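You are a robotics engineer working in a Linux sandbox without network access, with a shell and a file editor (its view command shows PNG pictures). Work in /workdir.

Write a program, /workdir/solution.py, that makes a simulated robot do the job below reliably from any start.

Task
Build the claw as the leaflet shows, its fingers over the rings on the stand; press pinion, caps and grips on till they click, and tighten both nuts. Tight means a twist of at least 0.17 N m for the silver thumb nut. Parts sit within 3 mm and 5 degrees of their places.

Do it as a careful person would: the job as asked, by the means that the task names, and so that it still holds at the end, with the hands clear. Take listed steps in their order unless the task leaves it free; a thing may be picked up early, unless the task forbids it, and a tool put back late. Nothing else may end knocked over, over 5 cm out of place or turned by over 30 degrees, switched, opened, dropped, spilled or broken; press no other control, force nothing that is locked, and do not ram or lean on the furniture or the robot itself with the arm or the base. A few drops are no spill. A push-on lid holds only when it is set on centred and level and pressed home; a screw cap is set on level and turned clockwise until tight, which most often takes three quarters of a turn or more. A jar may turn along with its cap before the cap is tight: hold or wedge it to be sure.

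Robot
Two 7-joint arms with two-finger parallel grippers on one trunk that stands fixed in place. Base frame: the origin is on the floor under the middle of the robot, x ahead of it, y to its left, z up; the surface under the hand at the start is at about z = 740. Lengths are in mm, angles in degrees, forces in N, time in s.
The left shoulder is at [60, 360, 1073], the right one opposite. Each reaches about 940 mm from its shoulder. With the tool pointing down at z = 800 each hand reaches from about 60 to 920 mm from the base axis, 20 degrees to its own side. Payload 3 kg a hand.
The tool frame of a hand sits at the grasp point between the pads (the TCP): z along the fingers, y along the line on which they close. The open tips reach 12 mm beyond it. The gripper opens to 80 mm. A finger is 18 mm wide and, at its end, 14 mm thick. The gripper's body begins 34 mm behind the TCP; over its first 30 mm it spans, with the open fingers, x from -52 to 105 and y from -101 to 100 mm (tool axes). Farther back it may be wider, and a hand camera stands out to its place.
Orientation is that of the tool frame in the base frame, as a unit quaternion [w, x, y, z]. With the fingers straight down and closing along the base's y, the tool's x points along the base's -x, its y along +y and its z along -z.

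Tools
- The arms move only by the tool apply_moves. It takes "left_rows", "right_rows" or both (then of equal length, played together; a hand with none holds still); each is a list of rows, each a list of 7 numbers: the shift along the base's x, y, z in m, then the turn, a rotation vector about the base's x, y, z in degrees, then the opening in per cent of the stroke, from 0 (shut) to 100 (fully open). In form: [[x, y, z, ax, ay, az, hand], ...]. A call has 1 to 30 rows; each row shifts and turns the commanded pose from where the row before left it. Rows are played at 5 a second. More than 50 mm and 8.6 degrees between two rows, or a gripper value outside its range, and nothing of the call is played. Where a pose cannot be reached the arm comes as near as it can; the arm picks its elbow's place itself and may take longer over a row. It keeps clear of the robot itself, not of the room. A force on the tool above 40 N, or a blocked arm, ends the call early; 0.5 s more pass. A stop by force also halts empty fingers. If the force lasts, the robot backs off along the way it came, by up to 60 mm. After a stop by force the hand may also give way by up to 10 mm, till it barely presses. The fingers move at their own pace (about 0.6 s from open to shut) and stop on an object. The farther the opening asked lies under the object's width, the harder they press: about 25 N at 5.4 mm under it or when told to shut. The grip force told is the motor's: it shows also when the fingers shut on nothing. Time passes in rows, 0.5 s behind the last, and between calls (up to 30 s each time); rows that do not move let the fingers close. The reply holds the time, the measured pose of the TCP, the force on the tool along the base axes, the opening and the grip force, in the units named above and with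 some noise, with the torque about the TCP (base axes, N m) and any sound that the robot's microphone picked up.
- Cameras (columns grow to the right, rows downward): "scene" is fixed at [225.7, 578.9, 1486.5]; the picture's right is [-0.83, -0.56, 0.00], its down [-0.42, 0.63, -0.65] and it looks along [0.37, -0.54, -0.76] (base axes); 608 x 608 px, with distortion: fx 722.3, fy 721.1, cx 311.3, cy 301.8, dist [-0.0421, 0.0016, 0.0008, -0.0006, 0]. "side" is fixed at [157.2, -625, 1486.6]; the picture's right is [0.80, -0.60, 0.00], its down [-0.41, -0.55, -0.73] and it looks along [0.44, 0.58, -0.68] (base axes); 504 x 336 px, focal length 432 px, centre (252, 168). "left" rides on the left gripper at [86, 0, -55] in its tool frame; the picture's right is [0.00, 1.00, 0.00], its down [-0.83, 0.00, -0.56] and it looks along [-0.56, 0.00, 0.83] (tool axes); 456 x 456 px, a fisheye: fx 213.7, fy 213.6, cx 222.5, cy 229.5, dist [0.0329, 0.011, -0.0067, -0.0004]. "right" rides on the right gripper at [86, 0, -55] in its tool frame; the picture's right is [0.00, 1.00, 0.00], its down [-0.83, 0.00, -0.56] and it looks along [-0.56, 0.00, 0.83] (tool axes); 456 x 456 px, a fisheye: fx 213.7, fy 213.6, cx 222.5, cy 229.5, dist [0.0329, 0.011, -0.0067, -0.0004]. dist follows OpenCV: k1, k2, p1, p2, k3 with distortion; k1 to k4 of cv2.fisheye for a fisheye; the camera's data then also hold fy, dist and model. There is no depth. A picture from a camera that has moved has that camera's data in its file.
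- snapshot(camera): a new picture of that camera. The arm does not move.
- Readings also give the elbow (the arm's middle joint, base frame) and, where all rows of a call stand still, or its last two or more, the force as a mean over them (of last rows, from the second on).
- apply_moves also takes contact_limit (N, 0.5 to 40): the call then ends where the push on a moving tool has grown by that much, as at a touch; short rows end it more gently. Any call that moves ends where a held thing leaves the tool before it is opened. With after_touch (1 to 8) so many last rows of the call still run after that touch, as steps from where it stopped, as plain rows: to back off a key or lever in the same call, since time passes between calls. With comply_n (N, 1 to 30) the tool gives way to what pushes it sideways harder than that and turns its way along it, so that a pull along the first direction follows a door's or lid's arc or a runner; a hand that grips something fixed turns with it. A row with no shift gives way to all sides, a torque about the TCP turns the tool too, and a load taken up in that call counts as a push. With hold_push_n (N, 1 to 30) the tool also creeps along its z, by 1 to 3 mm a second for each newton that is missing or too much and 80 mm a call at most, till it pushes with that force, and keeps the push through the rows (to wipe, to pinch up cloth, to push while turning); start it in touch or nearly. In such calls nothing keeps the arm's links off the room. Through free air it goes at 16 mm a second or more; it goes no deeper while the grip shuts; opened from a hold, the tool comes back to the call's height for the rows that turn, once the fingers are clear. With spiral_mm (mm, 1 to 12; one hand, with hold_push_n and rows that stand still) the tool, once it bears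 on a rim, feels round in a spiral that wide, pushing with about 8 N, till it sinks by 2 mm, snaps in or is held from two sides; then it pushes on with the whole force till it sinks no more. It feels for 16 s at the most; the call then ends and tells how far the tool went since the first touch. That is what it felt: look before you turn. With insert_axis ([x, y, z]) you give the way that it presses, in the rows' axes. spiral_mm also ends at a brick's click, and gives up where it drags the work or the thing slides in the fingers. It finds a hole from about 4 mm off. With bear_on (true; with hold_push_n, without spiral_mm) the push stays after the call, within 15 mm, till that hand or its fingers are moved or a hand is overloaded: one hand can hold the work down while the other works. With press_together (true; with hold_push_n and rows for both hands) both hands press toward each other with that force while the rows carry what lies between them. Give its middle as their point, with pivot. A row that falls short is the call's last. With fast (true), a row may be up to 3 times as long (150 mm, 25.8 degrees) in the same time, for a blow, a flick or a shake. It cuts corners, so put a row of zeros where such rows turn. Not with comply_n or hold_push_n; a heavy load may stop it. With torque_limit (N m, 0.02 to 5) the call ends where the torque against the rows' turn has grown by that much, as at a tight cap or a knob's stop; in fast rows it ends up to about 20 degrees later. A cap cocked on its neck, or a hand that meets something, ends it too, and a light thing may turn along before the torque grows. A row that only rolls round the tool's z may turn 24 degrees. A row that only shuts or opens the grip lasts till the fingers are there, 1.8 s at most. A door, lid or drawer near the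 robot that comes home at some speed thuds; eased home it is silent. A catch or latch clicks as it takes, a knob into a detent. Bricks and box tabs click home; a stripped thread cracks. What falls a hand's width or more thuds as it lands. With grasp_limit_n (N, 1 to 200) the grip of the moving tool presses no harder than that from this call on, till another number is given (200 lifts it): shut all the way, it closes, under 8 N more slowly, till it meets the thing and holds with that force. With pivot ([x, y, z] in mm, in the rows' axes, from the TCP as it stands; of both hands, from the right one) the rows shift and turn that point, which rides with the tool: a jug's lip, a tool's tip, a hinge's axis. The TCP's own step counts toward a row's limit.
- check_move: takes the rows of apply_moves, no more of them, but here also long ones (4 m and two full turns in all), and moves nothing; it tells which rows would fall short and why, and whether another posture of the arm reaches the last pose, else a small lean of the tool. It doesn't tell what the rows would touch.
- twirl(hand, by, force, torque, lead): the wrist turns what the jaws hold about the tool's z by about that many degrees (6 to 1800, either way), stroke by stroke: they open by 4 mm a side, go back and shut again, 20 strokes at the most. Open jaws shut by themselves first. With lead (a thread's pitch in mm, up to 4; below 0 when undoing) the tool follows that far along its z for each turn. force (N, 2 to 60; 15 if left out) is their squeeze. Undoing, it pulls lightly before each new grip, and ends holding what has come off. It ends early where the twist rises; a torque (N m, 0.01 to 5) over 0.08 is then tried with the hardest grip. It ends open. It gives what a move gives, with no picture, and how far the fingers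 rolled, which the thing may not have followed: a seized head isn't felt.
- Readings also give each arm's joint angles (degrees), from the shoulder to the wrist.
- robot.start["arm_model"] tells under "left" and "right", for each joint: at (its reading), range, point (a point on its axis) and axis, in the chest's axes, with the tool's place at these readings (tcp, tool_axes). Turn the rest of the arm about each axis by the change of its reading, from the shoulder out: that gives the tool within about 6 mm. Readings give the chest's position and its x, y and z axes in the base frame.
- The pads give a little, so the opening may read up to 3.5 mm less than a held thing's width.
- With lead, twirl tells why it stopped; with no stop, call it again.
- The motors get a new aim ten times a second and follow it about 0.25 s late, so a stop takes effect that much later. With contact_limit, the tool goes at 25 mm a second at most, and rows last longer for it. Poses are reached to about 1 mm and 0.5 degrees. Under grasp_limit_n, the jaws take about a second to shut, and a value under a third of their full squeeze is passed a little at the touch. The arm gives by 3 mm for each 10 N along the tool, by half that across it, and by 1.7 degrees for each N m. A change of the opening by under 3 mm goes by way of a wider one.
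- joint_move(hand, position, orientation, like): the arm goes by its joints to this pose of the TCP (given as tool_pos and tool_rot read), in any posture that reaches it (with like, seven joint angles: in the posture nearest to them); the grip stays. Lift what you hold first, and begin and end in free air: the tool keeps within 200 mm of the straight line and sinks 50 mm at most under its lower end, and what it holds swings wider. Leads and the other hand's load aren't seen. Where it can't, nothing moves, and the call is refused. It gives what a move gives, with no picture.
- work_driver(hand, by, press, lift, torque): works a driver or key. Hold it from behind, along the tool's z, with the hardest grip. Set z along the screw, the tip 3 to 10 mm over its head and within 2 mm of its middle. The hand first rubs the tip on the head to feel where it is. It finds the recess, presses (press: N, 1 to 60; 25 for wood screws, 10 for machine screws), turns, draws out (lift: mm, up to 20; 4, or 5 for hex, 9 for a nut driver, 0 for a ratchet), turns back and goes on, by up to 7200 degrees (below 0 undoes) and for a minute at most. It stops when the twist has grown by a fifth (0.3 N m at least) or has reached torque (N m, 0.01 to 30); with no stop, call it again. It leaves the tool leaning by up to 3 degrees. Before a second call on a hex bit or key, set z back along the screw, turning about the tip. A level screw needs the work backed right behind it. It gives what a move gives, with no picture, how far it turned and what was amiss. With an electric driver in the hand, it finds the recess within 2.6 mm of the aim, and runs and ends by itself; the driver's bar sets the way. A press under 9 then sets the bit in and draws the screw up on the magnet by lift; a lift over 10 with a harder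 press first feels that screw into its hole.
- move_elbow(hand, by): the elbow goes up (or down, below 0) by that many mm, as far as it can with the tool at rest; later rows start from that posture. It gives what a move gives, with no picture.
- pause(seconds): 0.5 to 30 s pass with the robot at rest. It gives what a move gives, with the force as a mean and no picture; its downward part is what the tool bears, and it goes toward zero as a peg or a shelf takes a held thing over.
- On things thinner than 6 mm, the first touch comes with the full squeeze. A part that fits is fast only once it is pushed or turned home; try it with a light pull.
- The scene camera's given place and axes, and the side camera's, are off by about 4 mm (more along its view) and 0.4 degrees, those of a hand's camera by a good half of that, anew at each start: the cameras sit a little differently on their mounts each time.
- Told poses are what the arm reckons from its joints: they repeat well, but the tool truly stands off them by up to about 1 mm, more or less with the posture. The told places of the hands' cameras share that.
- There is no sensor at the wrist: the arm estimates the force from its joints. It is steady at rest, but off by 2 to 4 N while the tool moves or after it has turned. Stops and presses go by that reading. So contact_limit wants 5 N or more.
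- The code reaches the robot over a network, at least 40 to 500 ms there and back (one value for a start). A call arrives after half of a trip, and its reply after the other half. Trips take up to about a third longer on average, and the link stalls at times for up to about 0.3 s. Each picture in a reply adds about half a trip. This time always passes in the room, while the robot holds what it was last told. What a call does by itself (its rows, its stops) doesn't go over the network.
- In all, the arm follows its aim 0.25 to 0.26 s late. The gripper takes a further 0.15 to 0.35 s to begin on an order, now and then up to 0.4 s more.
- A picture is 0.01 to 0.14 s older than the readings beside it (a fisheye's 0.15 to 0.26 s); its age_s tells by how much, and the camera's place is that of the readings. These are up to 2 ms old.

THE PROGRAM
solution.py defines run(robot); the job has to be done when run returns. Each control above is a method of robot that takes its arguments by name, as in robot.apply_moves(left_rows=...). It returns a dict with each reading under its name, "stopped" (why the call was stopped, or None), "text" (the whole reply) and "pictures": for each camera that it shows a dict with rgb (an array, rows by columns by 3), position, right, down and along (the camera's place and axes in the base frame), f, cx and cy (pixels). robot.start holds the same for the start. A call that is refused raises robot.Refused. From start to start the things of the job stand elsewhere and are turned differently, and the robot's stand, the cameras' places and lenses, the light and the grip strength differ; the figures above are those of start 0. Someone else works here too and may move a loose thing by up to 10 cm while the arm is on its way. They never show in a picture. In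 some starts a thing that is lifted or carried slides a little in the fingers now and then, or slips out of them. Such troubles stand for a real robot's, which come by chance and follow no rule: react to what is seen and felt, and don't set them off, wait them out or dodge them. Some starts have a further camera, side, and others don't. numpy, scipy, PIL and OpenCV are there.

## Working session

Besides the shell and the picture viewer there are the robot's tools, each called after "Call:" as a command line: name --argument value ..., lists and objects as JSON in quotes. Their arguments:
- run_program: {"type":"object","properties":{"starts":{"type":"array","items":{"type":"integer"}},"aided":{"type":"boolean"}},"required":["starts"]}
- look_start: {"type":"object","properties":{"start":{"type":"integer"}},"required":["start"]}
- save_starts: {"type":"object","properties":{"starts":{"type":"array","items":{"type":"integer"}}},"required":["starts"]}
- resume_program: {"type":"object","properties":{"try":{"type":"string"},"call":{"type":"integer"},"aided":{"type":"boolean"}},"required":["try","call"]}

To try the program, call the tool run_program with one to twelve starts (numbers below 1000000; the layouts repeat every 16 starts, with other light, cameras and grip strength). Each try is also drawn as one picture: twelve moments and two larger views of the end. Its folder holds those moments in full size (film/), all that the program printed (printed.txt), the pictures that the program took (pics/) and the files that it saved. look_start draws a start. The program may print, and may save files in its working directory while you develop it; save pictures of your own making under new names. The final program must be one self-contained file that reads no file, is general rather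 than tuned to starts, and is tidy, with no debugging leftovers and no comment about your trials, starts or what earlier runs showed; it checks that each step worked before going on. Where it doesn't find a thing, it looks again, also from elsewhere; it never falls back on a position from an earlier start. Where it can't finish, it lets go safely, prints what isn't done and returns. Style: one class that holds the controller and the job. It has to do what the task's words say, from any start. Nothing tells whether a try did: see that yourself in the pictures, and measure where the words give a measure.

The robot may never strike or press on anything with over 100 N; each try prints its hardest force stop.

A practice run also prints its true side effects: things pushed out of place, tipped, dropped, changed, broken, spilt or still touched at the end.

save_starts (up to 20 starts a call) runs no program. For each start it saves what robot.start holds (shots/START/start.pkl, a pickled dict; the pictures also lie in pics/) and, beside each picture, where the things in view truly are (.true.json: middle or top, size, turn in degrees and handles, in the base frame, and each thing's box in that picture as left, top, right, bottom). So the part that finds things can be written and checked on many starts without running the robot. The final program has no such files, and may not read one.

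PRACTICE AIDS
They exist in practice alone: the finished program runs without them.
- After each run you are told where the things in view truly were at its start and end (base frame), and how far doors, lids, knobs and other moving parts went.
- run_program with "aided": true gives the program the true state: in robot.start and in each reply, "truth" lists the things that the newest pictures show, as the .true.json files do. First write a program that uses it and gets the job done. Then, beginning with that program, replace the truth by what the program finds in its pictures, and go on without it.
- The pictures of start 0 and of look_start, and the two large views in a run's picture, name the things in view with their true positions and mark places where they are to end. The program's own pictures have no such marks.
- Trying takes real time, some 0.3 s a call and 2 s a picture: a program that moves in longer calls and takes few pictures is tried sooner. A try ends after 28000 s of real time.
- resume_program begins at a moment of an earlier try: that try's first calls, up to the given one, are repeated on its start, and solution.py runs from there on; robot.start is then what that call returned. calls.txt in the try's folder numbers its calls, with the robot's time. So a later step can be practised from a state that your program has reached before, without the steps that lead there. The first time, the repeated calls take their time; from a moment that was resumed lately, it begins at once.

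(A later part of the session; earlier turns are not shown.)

Call:
run_program --starts '[64,65,66,68,70,73,74,76,78,79]'

```text
start 64: the program ran to its end; ended at 1752 s after 831 calls; force stops 0; side effects: none; picture: runs/017_start64/film.png
truly, at the start (base frame, mm): claw body middle [698.0, -60.0, 775.0], turned -91.0 degrees; blue servo middle [656.0, -245.0, 762.0], turned -143.0 degrees; geared arm middle [514.0, 133.0, 752.0], turned -103.0 degrees; straight link middle [845.0, 188.0, 752.0], turned -171.0 degrees; left claw finger middle [703.0, 211.0, 755.0], turned -169.0 degrees; short brass spacer middle [464.0, -282.0, 745.0], turned -92.0 degrees; geared arm middle [612.0, 162.0, 756.0], turned -90.0 degrees; straight link middle [477.0, 28.0, 752.0], turned -78.0 degrees; right claw finger middle [576.0, 325.0, 751.0], turned -99.0 degrees; short brass spacer middle [506.0, -322.0, 745.0], turned -94.0 degrees; claw cover middle [722.0, -334.0, 754.0], turned -90.0 degrees; red pinion middle [751.0, -189.0, 752.0], turned 158.0 degrees; push-on cap middle [650.0, -440.0, 746.0], turned 2.0 degrees; push-on cap middle [398.0, -269.0, 746.0], turned 110.0 degrees; rubber grip middle [753.0, 95.0, 753.0], turned 88.0 degrees; silver thumb nut middle [636.0, -377.0, 750.0], turned -107.0 degrees
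truly, at the end (base frame, mm): claw body middle [696.0, -58.0, 775.0], turned -91.0 degrees; blue servo middle [611.0, -88.0, 776.0], turned -92.0 degrees; geared arm middle [666.0, -86.0, 800.0], turned -127.0 degrees; straight link middle [709.0, -84.0, 800.0], turned -127.0 degrees; left claw finger middle [743.0, -26.0, 807.0], turned -91.0 degrees; short brass spacer middle [707.0, -58.0, 793.0], turned -140.0 degrees; geared arm middle [667.0, -29.0, 800.0], turned -56.0 degrees; straight link middle [710.0, -33.0, 800.0], turned -56.0 degrees; right claw finger middle [741.0, -92.0, 807.0], turned -91.0 degrees; short brass spacer middle [617.0, -56.0, 793.0], turned -4.0 degrees; claw cover middle [663.0, -57.0, 800.0], turned 88.0 degrees; red pinion middle [626.0, -89.0, 796.0], turned -93.0 degrees; push-on cap middle [691.0, -105.0, 810.0], turned 31.0 degrees; push-on cap middle [693.0, -11.0, 810.0], turned 139.0 degrees; rubber grip middle [790.0, -80.0, 814.0], turned 40.0 degrees; silver thumb nut middle [707.0, -58.0, 809.0], turned -75.0 degrees
The claw is built.

start 65: the program ran to its end; ended at 1901 s after 838 calls; force stops 0; side effects: none; picture: runs/017_start65/film.png
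truly, at the start (base frame, mm): claw body middle [688.0, -3.0, 775.0], turned -86.0 degrees; blue servo middle [729.0, -366.0, 758.0], turned 168.0 degrees; geared arm middle [494.0, 200.0, 752.0], turned -145.0 degrees; straight link middle [496.0, 359.0, 752.0], turned -4.0 degrees; left claw finger middle [750.0, 298.0, 755.0], turned -73.0 degrees; short brass spacer middle [634.0, -348.0, 745.0], turned -138.0 degrees; geared arm middle [644.0, 213.0, 756.0], turned 60.0 degrees; straight link middle [506.0, 105.0, 752.0], turned 55.0 degrees; right claw finger middle [764.0, 185.0, 755.0], turned 138.0 degrees; short brass spacer middle [567.0, -164.0, 749.0], turned 80.0 degrees; claw cover middle [722.0, -284.0, 754.0], turned -90.0 degrees; red pinion middle [509.0, -85.0, 748.0], turned -35.0 degrees; push-on cap middle [527.0, -33.0, 746.0], turned -59.0 degrees; push-on cap middle [486.0, -227.0, 746.0], turned -31.0 degrees; rubber grip middle [629.0, -260.0, 753.0], turned -102.0 degrees; silver thumb nut middle [769.0, -223.0, 750.0], turned 47.0 degrees
truly, at the end (base frame, mm): claw body middle [649.0, -4.0, 775.0], turned -85.0 degrees; blue servo middle [567.0, -44.0, 776.0], turned -85.0 degrees; geared arm middle [622.0, -35.0, 800.0], turned -119.0 degrees; straight link middle [665.0, -27.0, 800.0], turned -118.0 degrees; left claw finger middle [693.0, 30.0, 807.0], turned -87.0 degrees; geared arm middle [617.0, 21.0, 800.0], turned -53.0 degrees; straight link middle [661.0, 21.0, 800.0], turned -54.0 degrees; right claw finger middle [697.0, -31.0, 807.0], turned -84.0 degrees; claw cover middle [615.0, -7.0, 800.0], turned 95.0 degrees; red pinion middle [583.0, -42.0, 796.0], turned 97.0 degrees; push-on cap middle [681.0, 36.0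, 810.0], turned -26.0 degrees; push-on cap middle [642.0, 41.0, 810.0], turned 3.0 degrees; rubber grip middle [625.0, -260.0, 753.0], turned -103.0 degrees; silver thumb nut middle [570.0, -11.0, 809.0], turned 159.0 degrees; push-on cap middle [687.0, -39.0, 810.0], turned 96.0 degrees; push-on cap middle [656.0, -457.0, 746.0], turned 4.0 degrees
time limit

start 66: the program ran to its end; ended at 1114 s after 539 calls; force stops 0; side effects: none; picture: runs/017_start66/film.png
truly, at the start (base frame, mm): claw body middle [673.0, 40.0, 775.0], turned -90.0 degrees; blue servo middle [891.0, -218.0, 758.0], turned -101.0 degrees; geared arm middle [612.0, 328.0, 756.0], turned -90.0 degrees; straight link middle [496.0, 203.0, 752.0], turned -103.0 degrees; left claw finger middle [737.0, 304.0, 755.0], turned -49.0 degrees; short brass spacer middle [602.0, -315.0, 745.0], turned 88.0 degrees; geared arm middle [497.0, 109.0, 752.0], turned 140.0 degrees; straight link middle [730.0, 445.0, 752.0], turned -129.0 degrees; right claw finger middle [725.0, 193.0, 755.0], turned 87.0 degrees; short brass spacer middle [748.0, -312.0, 745.0], turned 24.0 degrees; claw cover middle [722.0, -234.0, 754.0], turned -90.0 degrees; red pinion middle [600.0, -108.0, 752.0], turned 4.0 degrees; push-on cap middle [709.0, -84.0, 750.0], turned -115.0 degrees; push-on cap middle [486.0, -144.0, 746.0], turned -180.0 degrees; rubber grip middle [544.0, -321.0, 749.0], turned -13.0 degrees; silver thumb nut middle [629.0, -266.0, 750.0], turned 42.0 degrees
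truly, at the end (base frame, mm): claw body middle [674.0, 42.0, 775.0], turned -91.0 degrees; blue servo middle [588.0, 10.0, 776.0], turned -91.0 degrees; geared arm middle [643.0, 13.0, 800.0], turned -127.0 degrees; straight link middle [687.0, 67.0, 800.0], turned -57.0 degrees; left claw finger middle [719.0, 74.0, 807.0], turned -91.0 degrees; geared arm middle [644.0, 71.0, 800.0], turned -56.0 degrees; straight link middle [686.0, 16.0, 800.0], turned -127.0 degrees; right claw finger middle [718.0, 7.0, 807.0], turned -91.0 degrees; claw cover middle [640.0, 42.0, 800.0], turned 89.0 degrees; red pinion middle [604.0, 10.0, 796.0], turned 127.0 degrees; push-on cap middle [708.0, 80.0, 810.0], turned -116.0 degrees; push-on cap middle [668.0, -6.0, 810.0], turned 179.0 degrees; rubber grip middle [767.0, 20.0, 814.0], turned -29.0 degrees; silver thumb nut middle [685.0, 42.0, 809.0], turned 4.0 degrees; push-on cap middle [670.0, 89.0, 810.0], turned -117.0 degrees; push-on cap middle [706.0, 1.0, 810.0], turned 103.0 degrees
The claw is built.

start 68: the program ran to its end; ended at 1281 s after 550 calls; force stops 0; side effects: none; picture: runs/017_start68/film.png
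truly, at the start (base frame, mm): claw body middle [673.0, -67.0, 775.0], turned -89.0 degrees; blue servo middle [585.0, -472.0, 758.0], turned -55.0 degrees; geared arm middle [609.0, 362.0, 752.0], turned 70.0 degrees; straight link middle [509.0, 194.0, 752.0], turned 114.0 degrees; left claw finger middle [731.0, 201.0, 755.0], turned -90.0 degrees; short brass spacer middle [790.0, -256.0, 749.0], turned 149.0 degrees; geared arm middle [426.0, 210.0, 752.0], turned 155.0 degrees; straight link middle [753.0, 258.0, 756.0], turned 97.0 degrees; right claw finger middle [650.0, 119.0, 755.0], turned 81.0 degrees; short brass spacer middle [750.0, -398.0, 745.0], turned 179.0 degrees; claw cover middle [722.0, -334.0, 754.0], turned -90.0 degrees; red pinion middle [680.0, -417.0, 748.0], turned -168.0 degrees; push-on cap middle [508.0, -290.0, 746.0], turned -96.0 degrees; push-on cap middle [892.0, -292.0, 746.0], turned 62.0 degrees; rubber grip middle [516.0, -47.0, 749.0], turned 32.0 degrees; silver thumb nut middle [628.0, -204.0, 750.0], turned 7.0 degrees
truly, at the end (base frame, mm): claw body middle [674.0, -64.0, 775.0], turned -90.0 degrees; blue servo middle [589.0, -96.0, 776.0], turned -90.0 degrees; geared arm middle [644.0, -93.0, 800.0], turned -125.0 degrees; straight link middle [688.0, -39.0, 800.0], turned -56.0 degrees; left claw finger middle [720.0, -31.0, 807.0], turned -90.0 degrees; geared arm middle [644.0, -35.0, 800.0], turned -56.0 degrees; straight link middle [687.0, -89.0, 800.0], turned -126.0 degrees; right claw finger middle [719.0, -97.0, 807.0], turned -90.0 degrees; claw cover middle [641.0, -64.0, 800.0], turned 90.0 degrees; red pinion middle [604.0, -96.0, 796.0], turned -19.0 degrees; push-on cap middle [670.0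, -18.0, 810.0], turned -65.0 degrees; push-on cap middle [670.0, -111.0, 810.0], turned 63.0 degrees; rubber grip middle [769.0, -84.0, 814.0], turned -73.0 degrees; silver thumb nut middle [595.0, -64.0, 809.0], turned 91.0 degrees; push-on cap middle [708.0, -104.0, 810.0], turned -68.0 degrees; push-on cap middle [708.0, -25.0, 810.0], turned -57.0 degrees
The claw is built.

start 70: the program ran to its end; ended at 1065 s after 505 calls; force stops 0; side effects: none; picture: runs/017_start70/film.png
truly, at the start (base frame, mm): claw body middle [700.0, 36.0, 775.0], turned -88.0 degrees; blue servo middle [775.0, -142.0, 762.0], turned 13.0 degrees; geared arm middle [611.0, 431.0, 752.0], turned -123.0 degrees; straight link middle [722.0, 307.0, 756.0], turned -68.0 degrees; left claw finger middle [815.0, 359.0, 751.0], turned -159.0 degrees; short brass spacer middle [789.0, 137.0, 745.0], turned -45.0 degrees; geared arm middle [612.0, 262.0, 756.0], turned -90.0 degrees; straight link middle [520.0, 225.0, 752.0], turned 134.0 degrees; right claw finger middle [731.0, 223.0, 755.0], turned -90.0 degrees; short brass spacer middle [571.0, -316.0, 745.0], turned -64.0 degrees; claw cover middle [722.0, -234.0, 754.0], turned -90.0 degrees; red pinion middle [509.0, 66.0, 748.0], turned 73.0 degrees; push-on cap middle [461.0, -315.0, 746.0], turned 33.0 degrees; push-on cap middle [498.0, 18.0, 746.0], turned 108.0 degrees; rubber grip middle [589.0, -173.0, 753.0], turned -4.0 degrees; silver thumb nut middle [584.0, -88.0, 750.0], turned 73.0 degrees
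truly, at the end (base frame, mm): claw body middle [700.0, 37.0, 775.0], turned -89.0 degrees; blue servo middle [615.0, 3.0, 776.0], turned -88.0 degrees; geared arm middle [670.0, 8.0, 800.0], turned -124.0 degrees; straight link middle [714.0, 12.0, 800.0], turned -124.0 degrees; left claw finger middle [744.0, 72.0, 807.0], turned -89.0 degrees; geared arm middle [669.0, 66.0, 800.0], turned -53.0 degrees; straight link middle [713.0, 63.0, 800.0], turned -53.0 degrees; right claw finger middle [746.0, 4.0, 807.0], turned -90.0 degrees; claw cover middle [666.0, 36.0, 800.0], turned 91.0 degrees; red pinion middle [631.0, 3.0, 796.0], turned -15.0 degrees; push-on cap middle [697.0, -10.0, 810.0], turned 64.0 degrees; push-on cap middle [733.0, 78.0, 810.0], turned 109.0 degrees; rubber grip middle [794.0, 59.0, 814.0], turned 117.0 degrees; silver thumb nut middle [621.0, 36.0, 809.0], turned 142.0 degrees; push-on cap middle [695.0, 85.0, 810.0], turned -62.0 degrees; push-on cap middle [734.0, -2.0, 810.0], turned -6.0 degrees
The claw is built.

start 73: the program ran to its end; ended at 1398 s after 640 calls; force stops 0; side effects: none; picture: runs/017_start73/film.png
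truly, at the start (base frame, mm): claw body middle [723.0, -10.0, 775.0], turned -90.0 degrees; blue servo middle [658.0, -146.0, 762.0], turned 133.0 degrees; geared arm middle [531.0, 119.0, 752.0], turned 11.0 degrees; straight link middle [584.0, 356.0, 752.0], turned -38.0 degrees; left claw finger middle [810.0, 178.0, 755.0], turned 67.0 degrees; short brass spacer middle [741.0, -367.0, 745.0], turned 172.0 degrees; geared arm middle [662.0, 174.0, 756.0], turned 98.0 degrees; straight link middle [507.0, 18.0, 752.0], turned 114.0 degrees; right claw finger middle [831.0, 358.0, 751.0], turned -116.0 degrees; short brass spacer middle [870.0, -80.0, 745.0], turned 4.0 degrees; claw cover middle [772.0, -284.0, 754.0], turned -90.0 degrees; red pinion middle [653.0, -367.0, 748.0], turned 131.0 degrees; push-on cap middle [550.0, -90.0, 746.0], turned -77.0 degrees; push-on cap middle [584.0, -380.0, 746.0], turned -11.0 degrees; rubber grip middle [475.0, -207.0, 749.0], turned -64.0 degrees; silver thumb nut middle [503.0, -103.0, 746.0], turned 129.0 degrees
truly, at the end (base frame, mm): claw body middle [686.0, -8.0, 775.0], turned -90.0 degrees; blue servo middle [601.0, -40.0, 776.0], turned -90.0 degrees; geared arm middle [656.0, -37.0, 800.0], turned -127.0 degrees; straight link middle [699.0, -34.0, 800.0], turned -127.0 degrees; left claw finger middle [732.0, 25.0, 807.0], turned -90.0 degrees; geared arm middle [656.0, 21.0, 800.0], turned -56.0 degrees; straight link middle [700.0, 17.0, 800.0], turned -56.0 degrees; right claw finger middle [730.0, -42.0, 807.0], turned -91.0 degrees; claw cover middle [653.0, -8.0, 800.0], turned 89.0 degrees; red pinion middle [617.0, -40.0, 796.0], turned -89.0 degrees; push-on cap middle [719.0, -49.0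, 810.0], turned -52.0 degrees; push-on cap middle [683.0, 38.0, 810.0], turned 18.0 degrees; rubber grip middle [780.0, -29.0, 814.0], turned -140.0 degrees; silver thumb nut middle [607.0, -7.0, 809.0], turned -173.0 degrees; push-on cap middle [721.0, 31.0, 810.0], turned -60.0 degrees; push-on cap middle [681.0, -55.0, 810.0], turned -42.0 degrees
The claw is built.

start 74: the program ran to its end; ended at 1418 s after 564 calls; force stops 0; side effects: none; picture: runs/017_start74/film.png
truly, at the start (base frame, mm): claw body middle [794.0, 34.0, 775.0], turned -90.0 degrees; blue servo middle [934.0, -275.0, 758.0], turned -76.0 degrees; geared arm middle [662.0, 420.0, 752.0], turned 24.0 degrees; straight link middle [604.0, 53.0, 752.0], turned -116.0 degrees; left claw finger middle [844.0, 244.0, 755.0], turned 84.0 degrees; short brass spacer middle [679.0, -333.0, 745.0], turned -170.0 degrees; geared arm middle [712.0, 262.0, 756.0], turned -90.0 degrees; straight link middle [700.0, 320.0, 756.0], turned 95.0 degrees; right claw finger middle [546.0, 238.0, 751.0], turned -25.0 degrees; short brass spacer middle [540.0, -214.0, 745.0], turned 80.0 degrees; claw cover middle [822.0, -234.0, 754.0], turned -90.0 degrees; red pinion middle [888.0, 168.0, 752.0], turned -113.0 degrees; push-on cap middle [794.0, 135.0, 746.0], turned -52.0 degrees; push-on cap middle [775.0, -139.0, 750.0], turned -124.0 degrees; rubber grip middle [788.0, 188.0, 753.0], turned 134.0 degrees; silver thumb nut middle [747.0, -322.0, 746.0], turned -108.0 degrees
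truly, at the end (base frame, mm): claw body middle [758.0, 35.0, 775.0], turned -90.0 degrees; blue servo middle [673.0, 2.0, 776.0], turned -90.0 degrees; geared arm middle [728.0, 6.0, 800.0], turned -125.0 degrees; straight link middle [771.0, 9.0, 800.0], turned -125.0 degrees; left claw finger middle [803.0, 68.0, 807.0], turned -90.0 degrees; geared arm middle [728.0, 63.0, 800.0], turned -55.0 degrees; straight link middle [772.0, 60.0, 800.0], turned -55.0 degrees; right claw finger middle [803.0, 1.0, 807.0], turned -89.0 degrees; claw cover middle [724.0, 35.0, 800.0], turned 89.0 degrees; red pinion middle [688.0, 2.0, 796.0], turned -125.0 degrees; push-on cap middle [792.0, 74.0, 810.0], turned -22.0 degrees; push-on cap middle [792.0, -5.0, 810.0], turned 10.0 degrees; rubber grip middle [853.0, 54.0, 814.0], turned 27.0 degrees; silver thumb nut middle [769.0, 35.0, 809.0], turned -93.0 degrees; push-on cap middle [754.0, -13.0, 810.0], turned -44.0 degrees; push-on cap middle [754.0, 82.0, 810.0], turned -30.0 degrees
The claw is built.

start 76: the program ran to its end; ended at 1092 s after 500 calls; force stops 0; side effects: none; picture: runs/017_start76/film.png
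truly, at the start (base frame, mm): claw body middle [722.0, -6.0, 775.0], turned -92.0 degrees; blue servo middle [470.0, -75.0, 758.0], turned -75.0 degrees; geared arm middle [643.0, 229.0, 756.0], turned 44.0 degrees; straight link middle [752.0, 250.0, 756.0], turned 103.0 degrees; left claw finger middle [680.0, 371.0, 751.0], turned 52.0 degrees; short brass spacer middle [773.0, 129.0, 749.0], turned -76.0 degrees; geared arm middle [513.0, 167.0, 752.0], turned 105.0 degrees; straight link middle [672.0, 163.0, 756.0], turned -93.0 degrees; right claw finger middle [781.0, 173.0, 755.0], turned -90.0 degrees; short brass spacer middle [830.0, -232.0, 749.0], turned 158.0 degrees; claw cover middle [772.0, -284.0, 754.0], turned -90.0 degrees; red pinion middle [666.0, -370.0, 748.0], turned 42.0 degrees; push-on cap middle [622.0, -253.0, 750.0], turned -27.0 degrees; push-on cap middle [655.0, -300.0, 750.0], turned 26.0 degrees; rubber grip middle [841.0, -156.0, 753.0], turned -20.0 degrees; silver thumb nut middle [499.0, -210.0, 746.0], turned -11.0 degrees
truly, at the end (base frame, mm): claw body middle [722.0, -5.0, 775.0], turned -93.0 degrees; blue servo middle [635.0, -32.0, 776.0], turned -93.0 degrees; geared arm middle [694.0, 26.0, 800.0], turned -58.0 degrees; straight link middle [734.0, -30.0, 800.0], turned -128.0 degrees; left claw finger middle [769.0, 26.0, 807.0], turned -94.0 degrees; short brass spacer middle [733.0, -6.0, 793.0], turned -19.0 degrees; geared arm middle [690.0, -31.0, 800.0], turned -128.0 degrees; straight link middle [737.0, 20.0, 800.0], turned -59.0 degrees; right claw finger middle [766.0, -40.0, 807.0], turned -93.0 degrees; claw cover middle [689.0, -3.0, 800.0], turned 87.0 degrees; red pinion middle [651.0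, -33.0, 796.0], turned -164.0 degrees; push-on cap middle [754.0, -46.0, 810.0], turned 46.0 degrees; push-on cap middle [715.0, -51.0, 810.0], turned 56.0 degrees; rubber grip middle [817.0, 9.0, 814.0], turned -23.0 degrees; silver thumb nut middle [733.0, -5.0, 809.0], turned -36.0 degrees; push-on cap middle [758.0, 33.0, 810.0], turned -30.0 degrees
The claw is built.

start 78: the program ran to its end; ended at 1877 s after 759 calls; force stops 0; side effects: none; picture: runs/017_start78/film.png
truly, at the start (base frame, mm): claw body middle [673.0, 90.0, 775.0], turned -90.0 degrees; blue servo middle [454.0, -2.0, 758.0], turned -9.0 degrees; geared arm middle [481.0, 308.0, 752.0], turned 111.0 degrees; straight link middle [755.0, 475.0, 752.0], turned 174.0 degrees; left claw finger middle [617.0, 262.0, 755.0], turned -6.0 degrees; short brass spacer middle [823.0, 67.0, 745.0], turned -58.0 degrees; geared arm middle [523.0, 405.0, 752.0], turned 30.0 degrees; straight link middle [729.0, 189.0, 752.0], turned 96.0 degrees; right claw finger middle [731.0, 273.0, 755.0], turned -90.0 degrees; short brass spacer middle [588.0, -50.0, 749.0], turned -127.0 degrees; claw cover middle [722.0, -184.0, 754.0], turned -90.0 degrees; red pinion middle [624.0, -320.0, 748.0], turned -151.0 degrees; push-on cap middle [527.0, 210.0, 746.0], turned 25.0 degrees; push-on cap middle [478.0, 112.0, 746.0], turned -24.0 degrees; rubber grip middle [712.0, -112.0, 753.0], turned -137.0 degrees; silver thumb nut middle [583.0, -153.0, 750.0], turned 8.0 degrees
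truly, at the end (base frame, mm): claw body middle [633.0, 93.0, 775.0], turned -91.0 degrees; blue servo middle [547.0, 62.0, 776.0], turned -90.0 degrees; geared arm middle [604.0, 122.0, 800.0], turned -57.0 degrees; straight link middle [645.0, 67.0, 800.0], turned -127.0 degrees; left claw finger middle [679.0, 125.0, 807.0], turned -91.0 degrees; geared arm middle [602.0, 64.0, 800.0], turned -127.0 degrees; straight link middle [647.0, 118.0, 800.0], turned -57.0 degrees; right claw finger middle [677.0, 58.0, 807.0], turned -91.0 degrees; claw cover middle [599.0, 94.0, 800.0], turned 89.0 degrees; red pinion middle [563.0, 62.0, 796.0], turned -18.0 degrees; push-on cap middle [668.0, 132.0, 810.0], turned 7.0 degrees; push-on cap middle [665.0, 52.0, 810.0], turned -57.0 degrees; rubber grip middle [726.0, 71.0, 814.0], turned 162.0 degrees; silver thumb nut middle [554.0, 94.0, 809.0], turned 139.0 degrees; push-on cap middle [630.0, 140.0, 810.0], turned -27.0 degrees; push-on cap middle [627.0, 45.0, 810.0], turned -18.0 degrees
The claw is built.

start 79: the program ran to its end; ended at 1119 s after 537 calls; force stops 0; side effects: none; picture: runs/017_start79/film.png
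truly, at the start (base frame, mm): claw body middle [679.0, 55.0, 775.0], turned -87.0 degrees; blue servo middle [387.0, -165.0, 758.0], turned 168.0 degrees; geared arm middle [785.0, 406.0, 752.0], turned 53.0 degrees; straight link middle [406.0, 254.0, 752.0], turned 83.0 degrees; left claw finger middle [731.0, 301.0, 755.0], turned -90.0 degrees; short brass spacer middle [645.0, -300.0, 745.0], turned -126.0 degrees; geared arm middle [485.0, 75.0, 752.0], turned -1.0 degrees; straight link middle [715.0, 173.0, 756.0], turned -108.0 degrees; right claw finger middle [731.0, 223.0, 755.0], turned -90.0 degrees; short brass spacer middle [614.0, -370.0, 745.0], turned -54.0 degrees; claw cover middle [722.0, -234.0, 754.0], turned -90.0 degrees; red pinion middle [714.0, -114.0, 752.0], turned -46.0 degrees; push-on cap middle [612.0, -321.0, 746.0], turned -47.0 degrees; push-on cap middle [474.0, -55.0, 746.0], turned -164.0 degrees; rubber grip middle [715.0, -169.0, 753.0], turned 68.0 degrees; silver thumb nut middle [586.0, -210.0, 750.0], turned -61.0 degrees
truly, at the end (base frame, mm): claw body middle [680.0, 56.0, 775.0], turned -87.0 degrees; blue servo middle [597.0, 20.0, 776.0], turned -87.0 degrees; geared arm middle [652.0, 26.0, 800.0], turned -123.0 degrees; straight link middle [695.0, 31.0, 800.0], turned -122.0 degrees; left claw finger middle [724.0, 91.0, 807.0], turned -88.0 degrees; geared arm middle [649.0, 83.0, 800.0], turned -53.0 degrees; straight link middle [693.0, 81.0, 800.0], turned -53.0 degrees; right claw finger middle [727.0, 25.0, 807.0], turned -87.0 degrees; claw cover middle [646.0, 54.0, 800.0], turned 92.0 degrees; red pinion middle [612.0, 21.0, 796.0], turned 89.0 degrees; push-on cap middle [678.0, 9.0, 810.0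], turned -16.0 degrees; push-on cap middle [716.0, 18.0, 810.0], turned -146.0 degrees; rubber grip middle [774.0, 79.0, 814.0], turned 40.0 degrees; silver thumb nut middle [691.0, 56.0, 809.0], turned -47.0 degrees; push-on cap middle [713.0, 96.0, 810.0], turned 22.0 degrees; push-on cap middle [674.0, 102.0, 810.0], turned -69.0 degrees
The claw is built.
```

```bash
cd /workdir; ls; ls dev src; wc -l src/*
```

```text
dev
pics
runs
shots
solution.py
src
start0
v
dev:
_all.py
aid.py
ba.pkl
ba.py
ba2.py
ba3.py
ba4.py
ba5.py
ba6.py
base.py
build.py
cam.py
cl.py
dr.sh
drops
drops.py
dry.py
e.py
e0.py
e1.py
ed.py
ev.sh
feel.py
ff.pkl
hh.pkl
jt.py
lg.sh
lib.py
mm.pkl
mm6.pkl
n.py
pp.pkl
q.py
src_v1
src_v2
src_v3
src_v4
standcams.pkl
t1.py
t10.py
t11.py
t12.py
t13.py
t14.py
t15.py
t16.py
t17.py
t18.py
t19.py
t2.py
t20.py
t21.py
t22.py
t23.py
t3.py
t4.py
t5.py
t6.py
t7.py
t8.py
t9.py
tl.py
tune.py
two.sh
wrap.py
x1.py
x2.py
x3.py
x4.py
x5.py

src:
a_geometry.py
b_kit.py
c_vision.py
d_table.py
e_robot.py
f_job.py
   230 src/a_geometry.py
   171 src/b_kit.py
   224 src/c_vision.py
   335 src/d_table.py
   220 src/e_robot.py
   743 src/f_job.py
  1923 total
```

```bash
cd /workdir/dev; cat ev.sh dr.sh lg.sh; ./ev.sh 17 2>&1 | tail -80
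```

```text
#!/bin/bash
# ev.sh RUN [starts]: notable events
r=$(printf %03d $1); shift
for s in ${@:-$(ls -d /workdir/runs/${r}_start* | sed 's/.*start//' | sort -n)}; do echo "== $s: $(grep -E "SETBACK|relocate|drawn|unwind|straighten|REFUSED|END" /workdir/runs/${r}_start$s/log.txt | sed -E 's/^\[([0-9]+) [0-9]+s\]/\1/; s/SETBACK (the )?/!/; s/ \[.*//; s/ (left|right)$//' | cut -c1-70 | tr '\n' ';')"; done
#!/bin/bash
r=$(printf %03d $1); shift
for s in ${@:-$(ls -d /workdir/runs/${r}_start* | sed 's/.*start//' | sort -n)}; do echo "== $s: $(grep -E "SETBACK|relocate|drawn|REFUSED|END|found|put down" /workdir/runs/${r}_start$s/log.txt | grep -v "SETBACK dropped" | sed -E 's/^\[([0-9]+) [0-9]+s\]/\1/; s/ SETBACK DROP/ \nDROP/; s/SETBACK (the )?/!/; s/ lies otherwise than it seemed/ other/; s/ is not where it was seen/ gone/; s/found [a-z ]*/F/; s/put down.*lean/put/; s/ above.*//; s/relocate/rel/; s/ False//; s/ True/T/; s/lean ([0-9]+)\.[0-9]*/L\1/; s/\.( |\])/\1/g; s/(rel|put) ([0-9]+)\.[0-9]*/\1 \2/' | tr -s ' ' | cut -c1-60 | tr '\n' ';' | sed 's/;DROP/\n   DROP/g')"; done
#!/bin/bash
# lg.sh run start from to [grep]
awk -v a=$3 -v b=$4 '{n=substr($1,2)+0} n>=a&&n<=b' /workdir/runs/$(printf %03d $1)_start$2/log.txt | grep -E "${5:-.}" | sed -E 's/^\[([0-9]+) [0-9]+s\]/\1/; s/(\.[0-9])[0-9]([] ])/\1\2/g; s/-?0\. /0 /g; s/\[ +/[/g' | tr -s ' ' | cut -c1-150
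== 64: 350 straighten arm 3.61 0;380 straighten left finger -1.62 0;549 !grip is not where it was seen;549 relocate inf;553 !grip lies otherwise than it seemed;611 relocate inf;615 !grip lies otherwise than it seemed;616 relocate inf;680 !grip is not where it was seen;680 relocate inf;680 !jaws find no good hold on the grip;738 relocate inf;803 !grip is not where it was seen;824 END True;
== 65: 62 !arm is not where it was seen;338 relocate inf;506 !cap is not where it was seen;573 !cap is not where it was seen;573 relocate inf;573 !jaws find no good hold on the cap;630 relocate inf;636 drawn;639 !jaws find no good hold on the cap;695 relocate inf;695 !jaws find no good hold on the cap;752 relocate inf;752 !jaws find no good hold on the cap;809 relocate inf;809 !jaws find no good hold on the cap;
== 66: 34 relocate inf;199 relocate inf;410 relocate 22.16;518 straighten cap -1.46 0;527 straighten grip -1.41 0;532 END True;
== 68: 123 relocate inf;449 relocate 27.42;519 straighten grip -1.94 0;528 straighten grip -1.73 0;537 straighten cap -1.62 0;542 END True;
== 70: 134 relocate inf;348 relocate inf;498 END True;
== 73: 142 relocate inf;159 drawn;298 !nut is not tight;407 !nut is not tight;443 straighten arm -3.27 0;453 straighten arm 1.91 0;465 straighten link -4.08 0.25;476 straighten link 3.77 -0.49;498 relocate 49.91;632 END True;
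== 74: 53 drawn;56 relocate inf;120 relocate 23.18;306 relocate inf;512 relocate 20.96;556 END True;
== 76: 349 straighten arm -2.92 0;492 END True;
== 78: 105 relocate inf;166 relocate inf;182 drawn;402 straighten left finger -2.6 0;412 straighten link 2.22 0.87;524 !cap does not go onto its place;536 !cap lies otherwise than it seemed;546 !cap has shifted in the jaws;562 !cap is not where it was seen;562 relocate inf;589 !cap is not where it was seen;589 relocate inf;593 !cap lies otherwise than it seemed;594 relocate inf;676 !cap is not where it was seen;676 relocate inf;746 straighten grip 1.25 0;751 END True;
== 79: 52 relocate 22.4;121 relocate inf;377 straighten arm 2.16 0;500 !grip lies otherwise than it seemed;525 straighten cap 2.34 0;530 END True;
```

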